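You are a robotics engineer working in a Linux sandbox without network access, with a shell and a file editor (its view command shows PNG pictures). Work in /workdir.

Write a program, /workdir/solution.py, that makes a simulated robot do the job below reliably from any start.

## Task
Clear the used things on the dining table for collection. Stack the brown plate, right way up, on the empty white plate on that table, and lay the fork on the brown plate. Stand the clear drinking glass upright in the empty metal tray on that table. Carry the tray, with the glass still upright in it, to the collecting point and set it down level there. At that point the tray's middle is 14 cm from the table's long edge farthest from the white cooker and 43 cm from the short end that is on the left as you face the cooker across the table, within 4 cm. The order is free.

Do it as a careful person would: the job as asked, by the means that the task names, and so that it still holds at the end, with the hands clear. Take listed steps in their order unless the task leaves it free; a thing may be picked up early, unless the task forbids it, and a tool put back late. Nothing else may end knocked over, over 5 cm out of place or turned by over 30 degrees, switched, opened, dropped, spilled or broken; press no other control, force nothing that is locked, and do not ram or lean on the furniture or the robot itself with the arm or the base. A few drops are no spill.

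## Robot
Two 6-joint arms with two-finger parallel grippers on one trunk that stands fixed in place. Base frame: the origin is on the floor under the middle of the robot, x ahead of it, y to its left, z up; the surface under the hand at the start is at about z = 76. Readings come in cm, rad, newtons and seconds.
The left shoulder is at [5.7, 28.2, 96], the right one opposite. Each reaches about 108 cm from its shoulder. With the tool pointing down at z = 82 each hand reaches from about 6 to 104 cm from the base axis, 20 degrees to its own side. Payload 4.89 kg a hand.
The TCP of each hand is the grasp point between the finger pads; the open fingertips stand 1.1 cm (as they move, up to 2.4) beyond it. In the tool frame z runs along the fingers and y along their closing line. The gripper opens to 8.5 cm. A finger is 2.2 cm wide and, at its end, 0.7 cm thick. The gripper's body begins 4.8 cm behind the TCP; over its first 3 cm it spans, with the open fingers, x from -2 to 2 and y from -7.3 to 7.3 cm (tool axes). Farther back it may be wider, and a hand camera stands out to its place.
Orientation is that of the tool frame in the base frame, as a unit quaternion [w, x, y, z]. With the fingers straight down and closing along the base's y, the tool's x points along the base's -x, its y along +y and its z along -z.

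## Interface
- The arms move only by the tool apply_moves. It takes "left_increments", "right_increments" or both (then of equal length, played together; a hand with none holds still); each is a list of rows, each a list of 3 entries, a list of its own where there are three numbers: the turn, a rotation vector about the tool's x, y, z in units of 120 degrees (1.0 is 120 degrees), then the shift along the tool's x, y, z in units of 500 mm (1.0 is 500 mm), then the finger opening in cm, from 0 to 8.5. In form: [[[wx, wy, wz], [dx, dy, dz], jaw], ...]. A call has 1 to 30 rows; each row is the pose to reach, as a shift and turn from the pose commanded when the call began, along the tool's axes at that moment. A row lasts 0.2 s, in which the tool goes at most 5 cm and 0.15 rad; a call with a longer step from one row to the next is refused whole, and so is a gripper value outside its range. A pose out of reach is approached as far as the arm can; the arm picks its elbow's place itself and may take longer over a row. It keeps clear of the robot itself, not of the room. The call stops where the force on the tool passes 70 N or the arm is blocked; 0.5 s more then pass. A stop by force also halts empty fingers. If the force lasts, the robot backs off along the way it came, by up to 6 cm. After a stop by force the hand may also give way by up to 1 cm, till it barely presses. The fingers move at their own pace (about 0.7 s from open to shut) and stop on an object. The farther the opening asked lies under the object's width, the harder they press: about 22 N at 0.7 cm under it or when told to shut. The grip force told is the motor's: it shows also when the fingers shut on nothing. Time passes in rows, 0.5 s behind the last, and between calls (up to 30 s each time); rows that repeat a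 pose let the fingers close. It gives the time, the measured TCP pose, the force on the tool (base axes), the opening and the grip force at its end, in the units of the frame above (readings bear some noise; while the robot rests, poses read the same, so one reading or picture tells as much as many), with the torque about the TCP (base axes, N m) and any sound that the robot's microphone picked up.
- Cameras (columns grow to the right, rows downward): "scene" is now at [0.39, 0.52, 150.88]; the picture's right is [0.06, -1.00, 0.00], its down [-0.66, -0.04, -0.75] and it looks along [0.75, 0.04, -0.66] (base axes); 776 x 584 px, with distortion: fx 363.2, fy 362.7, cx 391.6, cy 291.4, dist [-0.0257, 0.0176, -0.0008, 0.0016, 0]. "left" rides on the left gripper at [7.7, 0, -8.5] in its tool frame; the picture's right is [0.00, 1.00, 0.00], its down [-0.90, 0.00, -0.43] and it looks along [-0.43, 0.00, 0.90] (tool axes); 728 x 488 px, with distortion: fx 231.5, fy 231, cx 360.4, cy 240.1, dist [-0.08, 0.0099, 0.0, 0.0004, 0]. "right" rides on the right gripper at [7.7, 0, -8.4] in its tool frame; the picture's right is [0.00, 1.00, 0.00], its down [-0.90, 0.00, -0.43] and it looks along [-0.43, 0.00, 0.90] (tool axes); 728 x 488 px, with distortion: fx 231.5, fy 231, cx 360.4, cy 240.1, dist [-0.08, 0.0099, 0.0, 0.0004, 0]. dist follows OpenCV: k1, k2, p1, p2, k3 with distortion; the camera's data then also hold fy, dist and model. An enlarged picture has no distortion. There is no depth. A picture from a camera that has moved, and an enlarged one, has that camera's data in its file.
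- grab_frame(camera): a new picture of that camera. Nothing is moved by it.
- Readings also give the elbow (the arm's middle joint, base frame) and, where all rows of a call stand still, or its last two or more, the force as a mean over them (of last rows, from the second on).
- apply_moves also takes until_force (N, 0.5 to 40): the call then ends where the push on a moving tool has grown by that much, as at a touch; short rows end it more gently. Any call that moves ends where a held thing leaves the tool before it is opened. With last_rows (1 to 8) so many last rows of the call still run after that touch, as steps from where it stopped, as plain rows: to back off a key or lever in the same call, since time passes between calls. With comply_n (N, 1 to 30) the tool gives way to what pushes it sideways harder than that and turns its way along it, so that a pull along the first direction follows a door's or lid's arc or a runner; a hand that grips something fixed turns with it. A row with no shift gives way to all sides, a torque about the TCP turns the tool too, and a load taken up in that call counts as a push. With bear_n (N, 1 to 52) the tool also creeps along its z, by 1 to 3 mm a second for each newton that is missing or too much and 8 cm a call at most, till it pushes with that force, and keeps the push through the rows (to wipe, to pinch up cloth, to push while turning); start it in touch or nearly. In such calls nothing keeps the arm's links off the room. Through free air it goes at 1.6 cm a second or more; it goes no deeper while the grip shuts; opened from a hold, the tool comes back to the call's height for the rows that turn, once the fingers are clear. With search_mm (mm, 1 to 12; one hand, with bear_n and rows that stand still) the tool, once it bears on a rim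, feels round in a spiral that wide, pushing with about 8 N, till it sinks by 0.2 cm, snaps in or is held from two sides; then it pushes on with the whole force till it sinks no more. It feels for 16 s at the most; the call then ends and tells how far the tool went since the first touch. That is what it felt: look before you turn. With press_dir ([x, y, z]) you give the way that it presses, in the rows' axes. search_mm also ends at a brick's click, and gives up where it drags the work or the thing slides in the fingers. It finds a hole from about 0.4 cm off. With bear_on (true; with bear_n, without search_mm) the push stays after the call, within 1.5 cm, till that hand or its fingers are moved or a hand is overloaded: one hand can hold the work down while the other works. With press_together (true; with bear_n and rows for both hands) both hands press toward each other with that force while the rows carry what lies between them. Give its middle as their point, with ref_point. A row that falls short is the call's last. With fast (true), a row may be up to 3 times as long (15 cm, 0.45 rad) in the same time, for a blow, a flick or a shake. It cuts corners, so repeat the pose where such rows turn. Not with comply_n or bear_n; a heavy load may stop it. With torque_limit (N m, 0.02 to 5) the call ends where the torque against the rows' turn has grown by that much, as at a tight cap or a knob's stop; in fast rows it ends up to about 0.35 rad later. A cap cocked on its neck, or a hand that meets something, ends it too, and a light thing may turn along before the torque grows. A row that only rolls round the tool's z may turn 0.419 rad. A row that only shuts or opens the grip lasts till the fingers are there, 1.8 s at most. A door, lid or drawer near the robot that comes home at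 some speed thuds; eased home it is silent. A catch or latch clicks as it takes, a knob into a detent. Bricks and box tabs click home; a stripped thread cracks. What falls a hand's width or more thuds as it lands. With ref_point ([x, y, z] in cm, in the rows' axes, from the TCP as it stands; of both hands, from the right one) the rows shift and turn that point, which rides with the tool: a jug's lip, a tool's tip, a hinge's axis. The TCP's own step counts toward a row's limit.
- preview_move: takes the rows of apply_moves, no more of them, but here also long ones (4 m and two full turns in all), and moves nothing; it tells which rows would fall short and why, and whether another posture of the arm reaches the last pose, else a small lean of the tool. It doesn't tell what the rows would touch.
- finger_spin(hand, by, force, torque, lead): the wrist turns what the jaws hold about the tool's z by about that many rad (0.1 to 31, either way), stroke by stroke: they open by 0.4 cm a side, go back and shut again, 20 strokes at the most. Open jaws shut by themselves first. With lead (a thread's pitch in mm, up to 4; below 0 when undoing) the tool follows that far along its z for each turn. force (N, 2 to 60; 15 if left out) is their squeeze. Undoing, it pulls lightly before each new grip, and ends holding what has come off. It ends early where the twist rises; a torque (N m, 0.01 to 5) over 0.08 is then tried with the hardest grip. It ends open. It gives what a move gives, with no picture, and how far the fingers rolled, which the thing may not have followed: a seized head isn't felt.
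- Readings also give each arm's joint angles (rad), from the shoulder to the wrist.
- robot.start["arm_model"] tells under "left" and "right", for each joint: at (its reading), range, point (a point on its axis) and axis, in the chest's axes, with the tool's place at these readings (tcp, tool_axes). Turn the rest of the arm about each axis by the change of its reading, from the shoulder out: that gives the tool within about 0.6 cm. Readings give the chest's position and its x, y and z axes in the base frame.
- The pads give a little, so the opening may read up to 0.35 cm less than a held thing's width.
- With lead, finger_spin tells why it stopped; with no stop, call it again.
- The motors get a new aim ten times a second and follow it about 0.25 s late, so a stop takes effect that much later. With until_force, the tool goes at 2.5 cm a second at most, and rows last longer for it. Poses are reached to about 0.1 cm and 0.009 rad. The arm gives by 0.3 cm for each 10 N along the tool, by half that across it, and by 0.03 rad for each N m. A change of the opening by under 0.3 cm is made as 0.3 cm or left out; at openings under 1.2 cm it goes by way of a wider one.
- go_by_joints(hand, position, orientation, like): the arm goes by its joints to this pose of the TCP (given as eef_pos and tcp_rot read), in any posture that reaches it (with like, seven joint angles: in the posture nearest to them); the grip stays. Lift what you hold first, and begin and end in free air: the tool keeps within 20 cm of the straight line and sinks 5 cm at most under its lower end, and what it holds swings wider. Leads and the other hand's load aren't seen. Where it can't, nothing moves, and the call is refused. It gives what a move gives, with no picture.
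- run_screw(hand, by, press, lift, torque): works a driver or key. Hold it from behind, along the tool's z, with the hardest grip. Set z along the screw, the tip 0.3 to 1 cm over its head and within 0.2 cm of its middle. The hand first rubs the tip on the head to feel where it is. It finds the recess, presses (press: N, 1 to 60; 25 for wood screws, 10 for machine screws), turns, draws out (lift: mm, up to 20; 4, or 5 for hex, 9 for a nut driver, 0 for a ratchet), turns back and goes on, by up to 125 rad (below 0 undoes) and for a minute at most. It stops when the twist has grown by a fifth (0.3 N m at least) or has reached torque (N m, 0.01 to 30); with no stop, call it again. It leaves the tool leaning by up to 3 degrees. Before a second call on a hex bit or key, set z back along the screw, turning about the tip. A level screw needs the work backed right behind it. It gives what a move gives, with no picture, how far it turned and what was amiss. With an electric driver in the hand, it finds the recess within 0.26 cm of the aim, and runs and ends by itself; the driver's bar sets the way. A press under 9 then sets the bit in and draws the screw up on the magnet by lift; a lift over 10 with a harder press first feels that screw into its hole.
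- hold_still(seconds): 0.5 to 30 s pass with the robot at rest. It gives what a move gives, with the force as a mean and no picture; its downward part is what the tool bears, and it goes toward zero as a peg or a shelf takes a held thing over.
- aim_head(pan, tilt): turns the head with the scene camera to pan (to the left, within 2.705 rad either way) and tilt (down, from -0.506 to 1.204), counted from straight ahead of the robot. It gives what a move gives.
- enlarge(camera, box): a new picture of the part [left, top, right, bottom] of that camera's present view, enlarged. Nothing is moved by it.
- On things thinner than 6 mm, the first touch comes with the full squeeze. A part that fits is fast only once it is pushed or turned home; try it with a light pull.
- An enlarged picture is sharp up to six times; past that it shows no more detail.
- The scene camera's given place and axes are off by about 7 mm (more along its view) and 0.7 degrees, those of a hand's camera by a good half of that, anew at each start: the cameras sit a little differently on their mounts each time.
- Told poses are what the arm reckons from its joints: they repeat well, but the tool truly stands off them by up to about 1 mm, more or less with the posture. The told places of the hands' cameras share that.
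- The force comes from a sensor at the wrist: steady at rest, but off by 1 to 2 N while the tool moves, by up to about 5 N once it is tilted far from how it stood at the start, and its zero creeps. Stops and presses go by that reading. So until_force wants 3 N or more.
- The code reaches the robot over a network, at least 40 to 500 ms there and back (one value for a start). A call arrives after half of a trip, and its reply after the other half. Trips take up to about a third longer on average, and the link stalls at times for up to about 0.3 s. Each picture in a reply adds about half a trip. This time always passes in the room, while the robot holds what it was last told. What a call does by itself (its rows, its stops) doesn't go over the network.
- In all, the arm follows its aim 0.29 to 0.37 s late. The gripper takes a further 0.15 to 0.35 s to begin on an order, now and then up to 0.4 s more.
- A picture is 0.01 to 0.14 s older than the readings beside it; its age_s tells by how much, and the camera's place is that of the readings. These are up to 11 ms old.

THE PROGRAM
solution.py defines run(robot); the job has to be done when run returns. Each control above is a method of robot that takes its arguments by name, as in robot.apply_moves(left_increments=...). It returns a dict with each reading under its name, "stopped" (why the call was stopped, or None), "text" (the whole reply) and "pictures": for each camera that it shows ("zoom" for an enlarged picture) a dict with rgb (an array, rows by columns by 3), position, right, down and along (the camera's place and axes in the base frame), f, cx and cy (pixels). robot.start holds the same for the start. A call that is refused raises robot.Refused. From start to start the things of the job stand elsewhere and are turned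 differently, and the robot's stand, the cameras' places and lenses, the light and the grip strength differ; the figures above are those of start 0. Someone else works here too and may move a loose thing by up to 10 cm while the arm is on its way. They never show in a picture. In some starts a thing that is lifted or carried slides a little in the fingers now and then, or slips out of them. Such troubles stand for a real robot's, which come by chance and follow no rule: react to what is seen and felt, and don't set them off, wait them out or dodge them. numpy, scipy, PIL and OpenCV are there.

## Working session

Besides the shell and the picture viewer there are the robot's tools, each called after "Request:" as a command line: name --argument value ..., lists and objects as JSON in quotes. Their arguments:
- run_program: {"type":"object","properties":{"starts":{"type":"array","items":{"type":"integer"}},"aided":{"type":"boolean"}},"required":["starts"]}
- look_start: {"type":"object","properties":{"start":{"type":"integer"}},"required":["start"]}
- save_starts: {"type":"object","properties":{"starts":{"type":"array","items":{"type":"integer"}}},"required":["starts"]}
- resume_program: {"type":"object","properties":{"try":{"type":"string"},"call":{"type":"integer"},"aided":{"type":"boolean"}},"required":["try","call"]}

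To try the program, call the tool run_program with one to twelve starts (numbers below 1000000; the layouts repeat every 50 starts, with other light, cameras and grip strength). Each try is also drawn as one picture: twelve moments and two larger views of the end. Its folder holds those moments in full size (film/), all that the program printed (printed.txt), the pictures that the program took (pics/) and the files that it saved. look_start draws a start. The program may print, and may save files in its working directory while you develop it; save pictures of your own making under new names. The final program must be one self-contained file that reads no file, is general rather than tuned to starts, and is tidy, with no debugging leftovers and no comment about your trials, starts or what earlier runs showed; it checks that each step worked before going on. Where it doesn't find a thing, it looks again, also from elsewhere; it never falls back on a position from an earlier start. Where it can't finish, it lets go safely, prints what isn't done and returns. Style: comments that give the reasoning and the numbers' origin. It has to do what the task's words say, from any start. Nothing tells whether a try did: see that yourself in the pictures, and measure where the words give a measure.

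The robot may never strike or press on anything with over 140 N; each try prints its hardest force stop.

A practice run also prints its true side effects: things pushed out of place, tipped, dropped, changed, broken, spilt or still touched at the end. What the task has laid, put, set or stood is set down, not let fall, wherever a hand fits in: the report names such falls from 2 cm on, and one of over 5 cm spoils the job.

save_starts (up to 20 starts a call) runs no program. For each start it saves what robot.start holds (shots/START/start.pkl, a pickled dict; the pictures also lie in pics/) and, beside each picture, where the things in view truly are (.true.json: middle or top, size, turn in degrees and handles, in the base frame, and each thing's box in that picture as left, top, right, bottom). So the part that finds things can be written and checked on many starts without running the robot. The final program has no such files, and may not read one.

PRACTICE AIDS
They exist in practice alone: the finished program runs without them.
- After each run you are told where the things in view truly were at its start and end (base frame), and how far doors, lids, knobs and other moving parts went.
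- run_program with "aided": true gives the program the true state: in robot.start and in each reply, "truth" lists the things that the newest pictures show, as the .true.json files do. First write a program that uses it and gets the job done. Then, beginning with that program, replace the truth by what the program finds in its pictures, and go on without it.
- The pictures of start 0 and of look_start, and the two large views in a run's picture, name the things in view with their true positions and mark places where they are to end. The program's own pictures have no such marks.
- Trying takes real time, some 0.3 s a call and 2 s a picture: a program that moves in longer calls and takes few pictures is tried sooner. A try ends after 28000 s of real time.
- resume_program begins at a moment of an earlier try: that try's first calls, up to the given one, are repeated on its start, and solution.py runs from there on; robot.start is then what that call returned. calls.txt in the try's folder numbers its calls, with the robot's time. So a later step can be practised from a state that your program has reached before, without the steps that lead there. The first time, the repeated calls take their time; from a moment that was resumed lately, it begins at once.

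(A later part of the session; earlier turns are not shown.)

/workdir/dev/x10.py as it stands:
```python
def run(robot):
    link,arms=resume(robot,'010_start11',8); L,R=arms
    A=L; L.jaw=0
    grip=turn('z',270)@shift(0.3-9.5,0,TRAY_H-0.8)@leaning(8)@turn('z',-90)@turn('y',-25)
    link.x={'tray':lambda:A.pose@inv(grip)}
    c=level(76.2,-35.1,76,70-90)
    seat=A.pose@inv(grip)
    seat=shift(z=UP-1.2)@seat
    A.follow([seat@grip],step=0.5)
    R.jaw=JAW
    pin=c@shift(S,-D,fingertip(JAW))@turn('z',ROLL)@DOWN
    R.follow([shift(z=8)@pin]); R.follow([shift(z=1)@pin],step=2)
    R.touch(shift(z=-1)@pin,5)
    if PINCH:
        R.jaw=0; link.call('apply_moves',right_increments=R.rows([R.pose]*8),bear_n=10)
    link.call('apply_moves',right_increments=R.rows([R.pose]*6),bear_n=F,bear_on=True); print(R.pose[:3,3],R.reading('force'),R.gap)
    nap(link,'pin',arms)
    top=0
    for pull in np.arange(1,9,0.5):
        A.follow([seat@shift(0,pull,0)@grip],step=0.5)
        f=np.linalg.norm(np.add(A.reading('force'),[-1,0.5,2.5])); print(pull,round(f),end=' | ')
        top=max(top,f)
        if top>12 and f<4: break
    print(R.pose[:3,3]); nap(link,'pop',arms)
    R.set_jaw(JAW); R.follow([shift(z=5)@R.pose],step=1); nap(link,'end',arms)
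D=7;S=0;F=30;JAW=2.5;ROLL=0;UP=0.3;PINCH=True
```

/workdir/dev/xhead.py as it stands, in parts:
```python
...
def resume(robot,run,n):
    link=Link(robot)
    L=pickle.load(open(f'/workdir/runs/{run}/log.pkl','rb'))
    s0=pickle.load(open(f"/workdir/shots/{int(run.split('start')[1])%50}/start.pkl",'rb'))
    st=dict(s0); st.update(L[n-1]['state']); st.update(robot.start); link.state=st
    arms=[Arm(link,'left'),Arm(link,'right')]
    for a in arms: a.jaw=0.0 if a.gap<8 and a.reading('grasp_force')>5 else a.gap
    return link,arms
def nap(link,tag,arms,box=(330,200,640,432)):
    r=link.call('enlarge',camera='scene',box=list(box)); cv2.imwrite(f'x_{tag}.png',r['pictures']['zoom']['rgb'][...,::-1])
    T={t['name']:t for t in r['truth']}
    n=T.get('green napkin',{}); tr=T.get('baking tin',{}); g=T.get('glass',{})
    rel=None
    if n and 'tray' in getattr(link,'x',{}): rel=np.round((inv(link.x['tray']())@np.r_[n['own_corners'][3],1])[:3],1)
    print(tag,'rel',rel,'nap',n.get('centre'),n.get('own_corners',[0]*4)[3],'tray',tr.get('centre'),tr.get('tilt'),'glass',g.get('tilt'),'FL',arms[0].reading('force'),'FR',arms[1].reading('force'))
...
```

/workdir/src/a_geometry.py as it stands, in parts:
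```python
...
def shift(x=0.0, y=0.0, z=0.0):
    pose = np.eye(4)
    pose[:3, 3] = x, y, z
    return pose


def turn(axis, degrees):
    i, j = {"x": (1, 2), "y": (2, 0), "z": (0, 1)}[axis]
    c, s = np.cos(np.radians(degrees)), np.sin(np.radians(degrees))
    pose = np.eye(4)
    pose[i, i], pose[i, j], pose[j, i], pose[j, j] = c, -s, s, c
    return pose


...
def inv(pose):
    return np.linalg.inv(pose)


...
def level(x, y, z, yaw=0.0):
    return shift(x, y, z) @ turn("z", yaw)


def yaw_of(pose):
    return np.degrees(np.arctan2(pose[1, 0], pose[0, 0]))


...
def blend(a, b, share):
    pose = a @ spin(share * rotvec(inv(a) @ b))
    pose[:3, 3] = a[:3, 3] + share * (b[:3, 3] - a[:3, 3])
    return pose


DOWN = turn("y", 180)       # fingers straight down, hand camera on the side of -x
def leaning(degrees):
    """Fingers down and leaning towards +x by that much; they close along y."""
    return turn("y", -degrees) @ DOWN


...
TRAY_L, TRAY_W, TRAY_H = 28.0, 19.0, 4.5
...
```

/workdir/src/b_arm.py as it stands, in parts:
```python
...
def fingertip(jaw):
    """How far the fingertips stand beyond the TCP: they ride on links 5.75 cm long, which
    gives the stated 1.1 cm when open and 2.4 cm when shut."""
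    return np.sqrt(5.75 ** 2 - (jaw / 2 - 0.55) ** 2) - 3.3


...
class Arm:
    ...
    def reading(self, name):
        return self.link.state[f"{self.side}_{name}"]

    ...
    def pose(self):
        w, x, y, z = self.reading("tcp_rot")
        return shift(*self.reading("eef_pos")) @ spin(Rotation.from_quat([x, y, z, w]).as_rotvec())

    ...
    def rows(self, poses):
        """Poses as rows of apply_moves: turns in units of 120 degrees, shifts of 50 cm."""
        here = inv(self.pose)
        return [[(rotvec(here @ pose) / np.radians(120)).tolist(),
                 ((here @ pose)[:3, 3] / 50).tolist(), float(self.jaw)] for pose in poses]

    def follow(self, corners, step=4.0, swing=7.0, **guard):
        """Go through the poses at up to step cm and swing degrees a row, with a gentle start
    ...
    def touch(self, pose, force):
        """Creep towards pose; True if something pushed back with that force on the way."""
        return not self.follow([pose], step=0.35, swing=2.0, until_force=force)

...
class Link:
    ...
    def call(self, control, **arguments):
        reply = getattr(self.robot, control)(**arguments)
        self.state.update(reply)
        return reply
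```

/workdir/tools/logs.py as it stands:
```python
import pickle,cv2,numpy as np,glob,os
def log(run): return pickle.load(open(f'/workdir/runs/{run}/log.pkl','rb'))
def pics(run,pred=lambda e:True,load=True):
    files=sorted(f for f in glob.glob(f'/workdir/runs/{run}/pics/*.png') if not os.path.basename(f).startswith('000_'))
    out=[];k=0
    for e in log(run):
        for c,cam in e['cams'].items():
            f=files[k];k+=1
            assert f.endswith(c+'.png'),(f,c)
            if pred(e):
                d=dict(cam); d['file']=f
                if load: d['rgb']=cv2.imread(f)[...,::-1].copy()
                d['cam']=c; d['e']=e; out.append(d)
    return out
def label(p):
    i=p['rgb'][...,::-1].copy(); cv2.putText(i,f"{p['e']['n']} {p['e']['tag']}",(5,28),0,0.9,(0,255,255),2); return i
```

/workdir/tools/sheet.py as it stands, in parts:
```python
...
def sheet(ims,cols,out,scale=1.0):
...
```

```bash
cd /workdir && sed -i 's/^D=7.*/D=7;S=0;F=30;JAW=2.5;ROLL=0;UP=0.3;PINCH=True/' dev/x10.py && cat src/a_geometry.py src/b_arm.py dev/xhead.py dev/x10.py > solution.py
```

```text
(no output)
```

Request:
resume_program --try "022_start11" --call 13 --aided true

```text
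start 11: the program ran to its end; ended at 72 s after 20 calls; force stops 0; side effects: baking tin is still touched; picture: runs/025_start11/film.png
truly, at the start (base frame, cm): plate middle [60.0, 16.0, 77.4], turned -90.0 degrees; plate middle [86.0, 26.0, 77.4], turned -90.0 degrees; fork middle [66.5, -3.2, 76.4], turned -152.0 degrees; glass middle [88.2, 7.6, 80.7], turned -82.0 degrees; baking tin middle [66.1, -27.3, 78.3], turned -9.0 degrees; dinner place top [65.0, 30.0, 76.0], turned -90.0 degrees; mug middle [85.8, 42.5, 80.6], turned -60.0 degrees; green napkin middle [65.2, -48.1, 76.1], its own corners [[51.3, -37.4, 76.1], [54.2, -61.2, 76.1], [78.2, -58.5, 76.1], [75.3, -34.8, 76.6]], 100% lying open
truly, at the end (base frame, cm): plate middle [60.0, 16.0, 77.4], turned -90.0 degrees; plate middle [86.0, 26.0, 77.4], turned -90.0 degrees; fork middle [66.5, -3.2, 76.4], turned -152.0 degrees; glass middle [88.2, 7.6, 80.7], turned -82.0 degrees; baking tin middle [80.5, -21.7, 78.4], turned -19.0 degrees; green napkin middle [67.7, -45.1, 76.2], its own corners [[55.3, -33.4, 76.1], [56.3, -57.3, 76.1], [80.3, -55.6, 76.1], [77.5, -33.3, 76.6]], 100% lying open; bowl middle [94.0, -50.0, 79.1], turned -90.0 degrees; bread roll middle [107.9, -9.3, 79.1]; bread roll middle [107.9, -0.2, 79.1]; wicker basket middle [108.0, 0.0, 82.5], turned -90.0 degrees; milk jug middle [106.1, -30.1, 83.5], turned -120.0 degrees; bread roll middle [107.8, 9.5, 79.0]
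[ 73.92 -41.65  78.49] [-5.3, 0.5, 29.9] 0.0
pin rel [ 0.7 -7.9  0.5] nap [66.3, -47.0, 76.1] [76.2, -34.7, 77.0] tray [78.2, -27.1, 78.7] 1 glass 0 FL [0.0, -1.2, -1.0] FR [-5.3, 0.5, 29.9]
1.0 6 | 1.5 5 | 2.0 9 | 2.5 15 | 3.0 13 | 3.5 14 | 4.0 17 | 4.5 22 | 5.0 1 | [ 74.2  -41.5   78.48]
pop rel [  0.9 -12.6   1.2] nap [67.7, -45.2, 76.2] [77.2, -33.8, 77.3] tray [80.5, -21.7, 78.4] 1 glass 0 FL [0.1, -0.1, -2.2] FR [0.7, 6.7, 29.9]
end rel [  1.  -12.1   0.5] nap [67.7, -45.1, 76.2] [77.5, -33.3, 76.6] tray [80.5, -21.7, 78.4] 1 glass 0 FL [0.1, -0.1, -2.7] FR [-0.1, -0.4, -0.2]
```

```bash
cd /workdir && cat > dev/x11.py <<'EOF'
def run(robot):
    link,arms=resume(robot,'010_start11',8); L,R=arms
    A=L; L.jaw=0
    grip=turn('z',270)@shift(0.3-9.5,0,TRAY_H-0.8)@leaning(8)@turn('z',-90)@turn('y',-25)
    link.x={'tray':lambda:A.pose@inv(grip)}
    c=level(76.2,-35.1,76,70-90)
    seat=A.pose@inv(grip)
    seat=shift(z=UP-1.2)@seat
    A.follow([seat@grip],step=0.5)
    R.jaw=0
    pin=c@shift(S,-D,2.4)@DOWN
    R.follow([shift(z=8)@pin]); R.follow([shift(z=1)@pin],step=2)
    R.touch(shift(z=-1)@pin,5)
    link.call('apply_moves',right_increments=R.rows([R.pose]*6),bear_n=F,bear_on=True); print(R.pose[:3,3],R.reading('force'),R.gap)
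    ok=A.follow([seat@shift(0,6,0)@grip],step=0.3); print(ok,A.reading('force'))
    R.follow([shift(z=7)@R.pose],step=1); nap(link,'end',arms)
    def napkin():
        t=[t for t in link.state['truth'] if 'napkin' in t['name']][0]; c=np.array(t['own_corners']); d=c[3]+c[2]-c[0]-c[1]
        return level(*t['centre'][:2],76,np.degrees(np.arctan2(d[1],d[0])))
    home=level(65.2,-48.1,76,6.3); now=napkin(); print(yaw_of(now))
    R.jaw=4.0; g=shift(z=fingertip(4.0))@DOWN
    R.follow([shift(z=4)@now@g,shift(z=1)@now@g],step=2); R.touch(shift(z=-1)@now@g,4)
    p0=R.pose; p1=home@inv(now)@p0
    link.call('apply_moves',right_increments=R.rows([p0]*2+[blend(p0,p1,s) for s in np.linspace(0,1,10)]+[p1]),bear_n=5); print(R.pose[:3,3],R.reading('force'))
    R.follow([shift(z=6)@R.pose],step=1); nap(link,'back',arms); print(yaw_of(napkin()))
D=6;S=0.8;F=45;UP=0.3
EOF
cat src/a_geometry.py src/b_arm.py dev/xhead.py dev/x11.py > solution.py
```

```text
(no output)
```

Request:
resume_program --try "022_start11" --call 13 --aided true

```text
start 11: the program ran to its end; ended at 63 s after 13 calls; force stops 0; side effects: baking tin is still touched; picture: runs/026_start11/film.png
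truly, at the start (base frame, cm): plate middle [60.0, 16.0, 77.4], turned -90.0 degrees; plate middle [86.0, 26.0, 77.4], turned -90.0 degrees; fork middle [66.5, -3.2, 76.4], turned -152.0 degrees; glass middle [88.2, 7.6, 80.7], turned -82.0 degrees; baking tin middle [66.1, -27.3, 78.3], turned -9.0 degrees; dinner place top [65.0, 30.0, 76.0], turned -90.0 degrees; mug middle [85.8, 42.5, 80.6], turned -60.0 degrees; green napkin middle [65.2, -48.1, 76.1], its own corners [[51.3, -37.4, 76.1], [54.2, -61.2, 76.1], [78.2, -58.5, 76.1], [75.3, -34.8, 76.6]], 100% lying open
truly, at the end (base frame, cm): plate middle [60.0, 16.0, 77.4], turned -90.0 degrees; plate middle [86.0, 26.0, 77.4], turned -90.0 degrees; fork middle [66.5, -3.2, 76.4], turned -152.0 degrees; glass middle [88.2, 7.6, 80.7], turned -82.0 degrees; baking tin middle [80.5, -21.6, 78.3], turned -19.0 degrees; green napkin middle [65.3, -48.0, 76.1], its own corners [[51.5, -37.5, 76.1], [54.9, -61.1, 76.1], [78.7, -57.5, 76.1], [74.2, -36.0, 78.1]], 100% lying open; bread roll middle [107.9, -0.2, 79.1]; wicker basket middle [108.0, 0.0, 82.5], turned -90.0 degrees; milk jug middle [106.1, -30.1, 83.5], turned -120.0 degrees; bowl middle [94.0, -50.0, 79.1], turned -90.0 degrees; bread roll middle [107.8, 9.5, 79.0]
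truly, parts that move: egg box lid turns from 0 (shut) to 150 (open) degrees: -0 at the start, -0 to -0 on the way, -0 at the end
[ 74.95 -40.96  78.49] [-8.7, 0.6, 45.5] 0.0
True [-0.5, -0.4, -1.9]
end rel [  0.2 -13.6   2.1] nap [67.7, -46.2, 76.1] [76.1, -34.3, 78.2] tray [80.5, -21.6, 78.3] 0 glass 0 FL [0.3, -0.5, -2.4] FR [0.5, 0.1, 0.0]
7.277601286486052
[ 65.26 -48.06  78.33] [1.5, 1.0, 4.7]
back rel [ -1.  -15.8   2. ] nap [65.3, -48.0, 76.1] [74.2, -36.0, 78.1] tray [80.5, -21.6, 78.3] 0 glass 0 FL [0.1, -1.2, -2.5] FR [0.4, 0.5, -0.3]
6.259036305122253
```

```bash
cd /workdir
python3 - <<'EOF'
import sys; sys.path.insert(0,'tools')
from logs import *; from sheet import *
P=pics('010_start9',lambda e:e['tag'] in('park','survey') and e['n']<9 or any(k in e['tag'] for k in('hover','near','goal')) if e['tag'] else False)
print([(p['e']['n'],p['e']['tag']) for p in P])
sheet([label(p) for p in P[:2]+P[3:]],4,'view/a.png',0.62)
EOF
```

```text
[(4, 'park'), (5, 'park'), (6, 'survey'), (7, 'survey'), (8, 'survey'), (10, 'glass:hover'), (12, 'glass:near'), (24, 'tray:goal'), (37, 'brown:hover'), (39, 'brown:near'), (51, 'white:goal'), (64, 'fork:hover'), (66, 'fork:near'), (78, 'brown:goal'), (91, 'tray:hover'), (93, 'tray:near')]
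```

View /workdir/view/a.png

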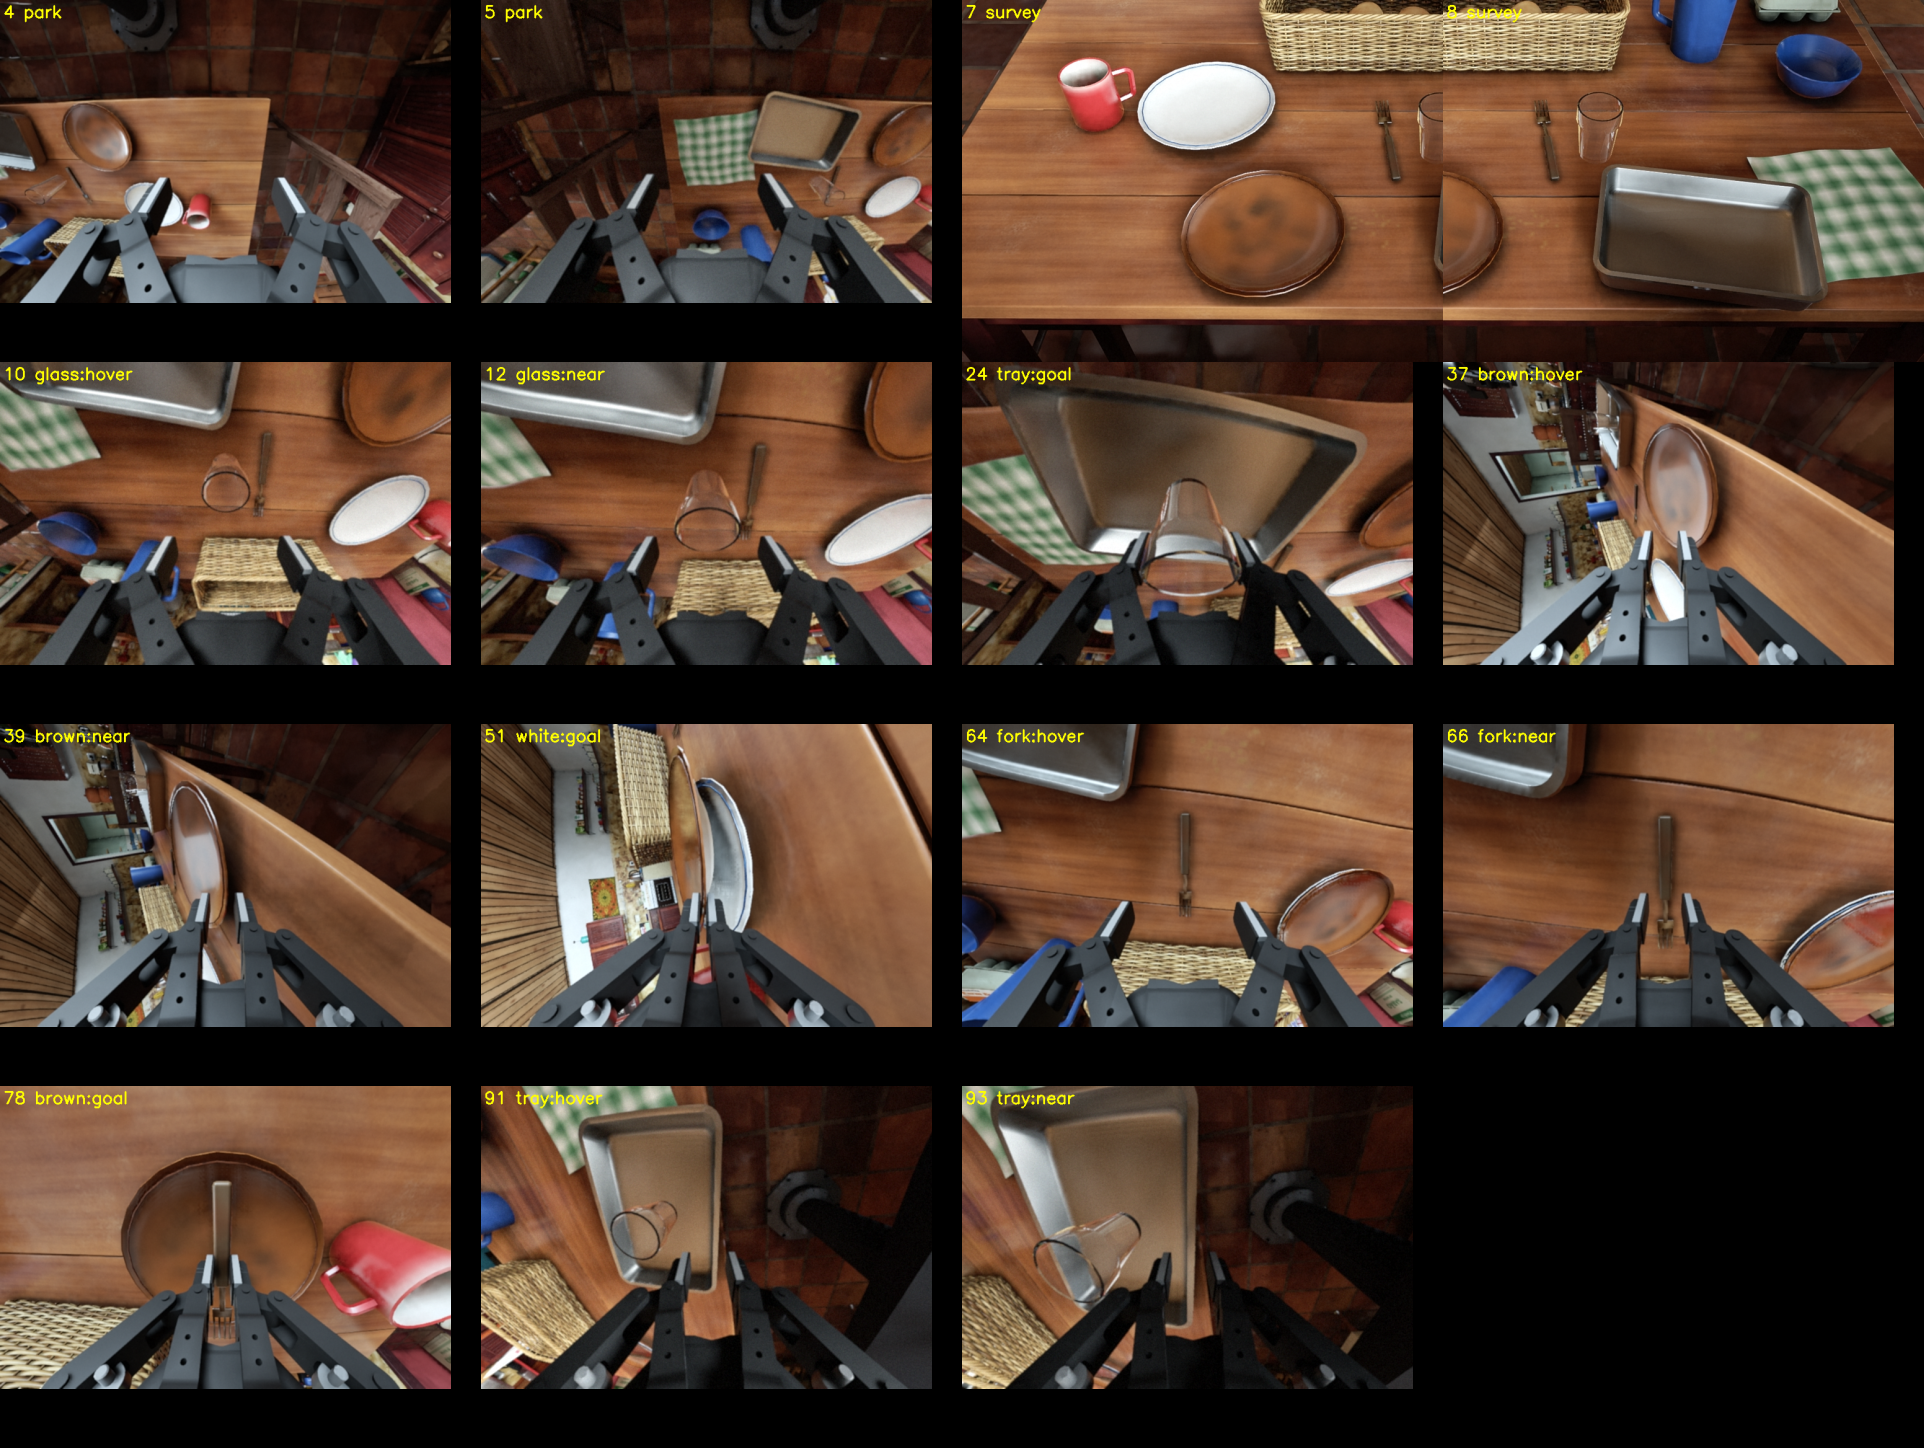

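```bash
cd /workdir && python3 - <<'EOF'
import sys; sys.path.insert(0,'tools')
from logs import *; from sheet import *
ims=[]
for s in (1,2,4,5,6,7,8,10):
    P=pics(f'010_start{s}',lambda e:e['tag'] in('brown:way0','brown:way1') and e['control']=='enlarge')
    ims+= [label(p) for p in P[-2:]]
sheet(ims,4,'view/a.png',0.5)
EOF
```

```text
(no output)
```

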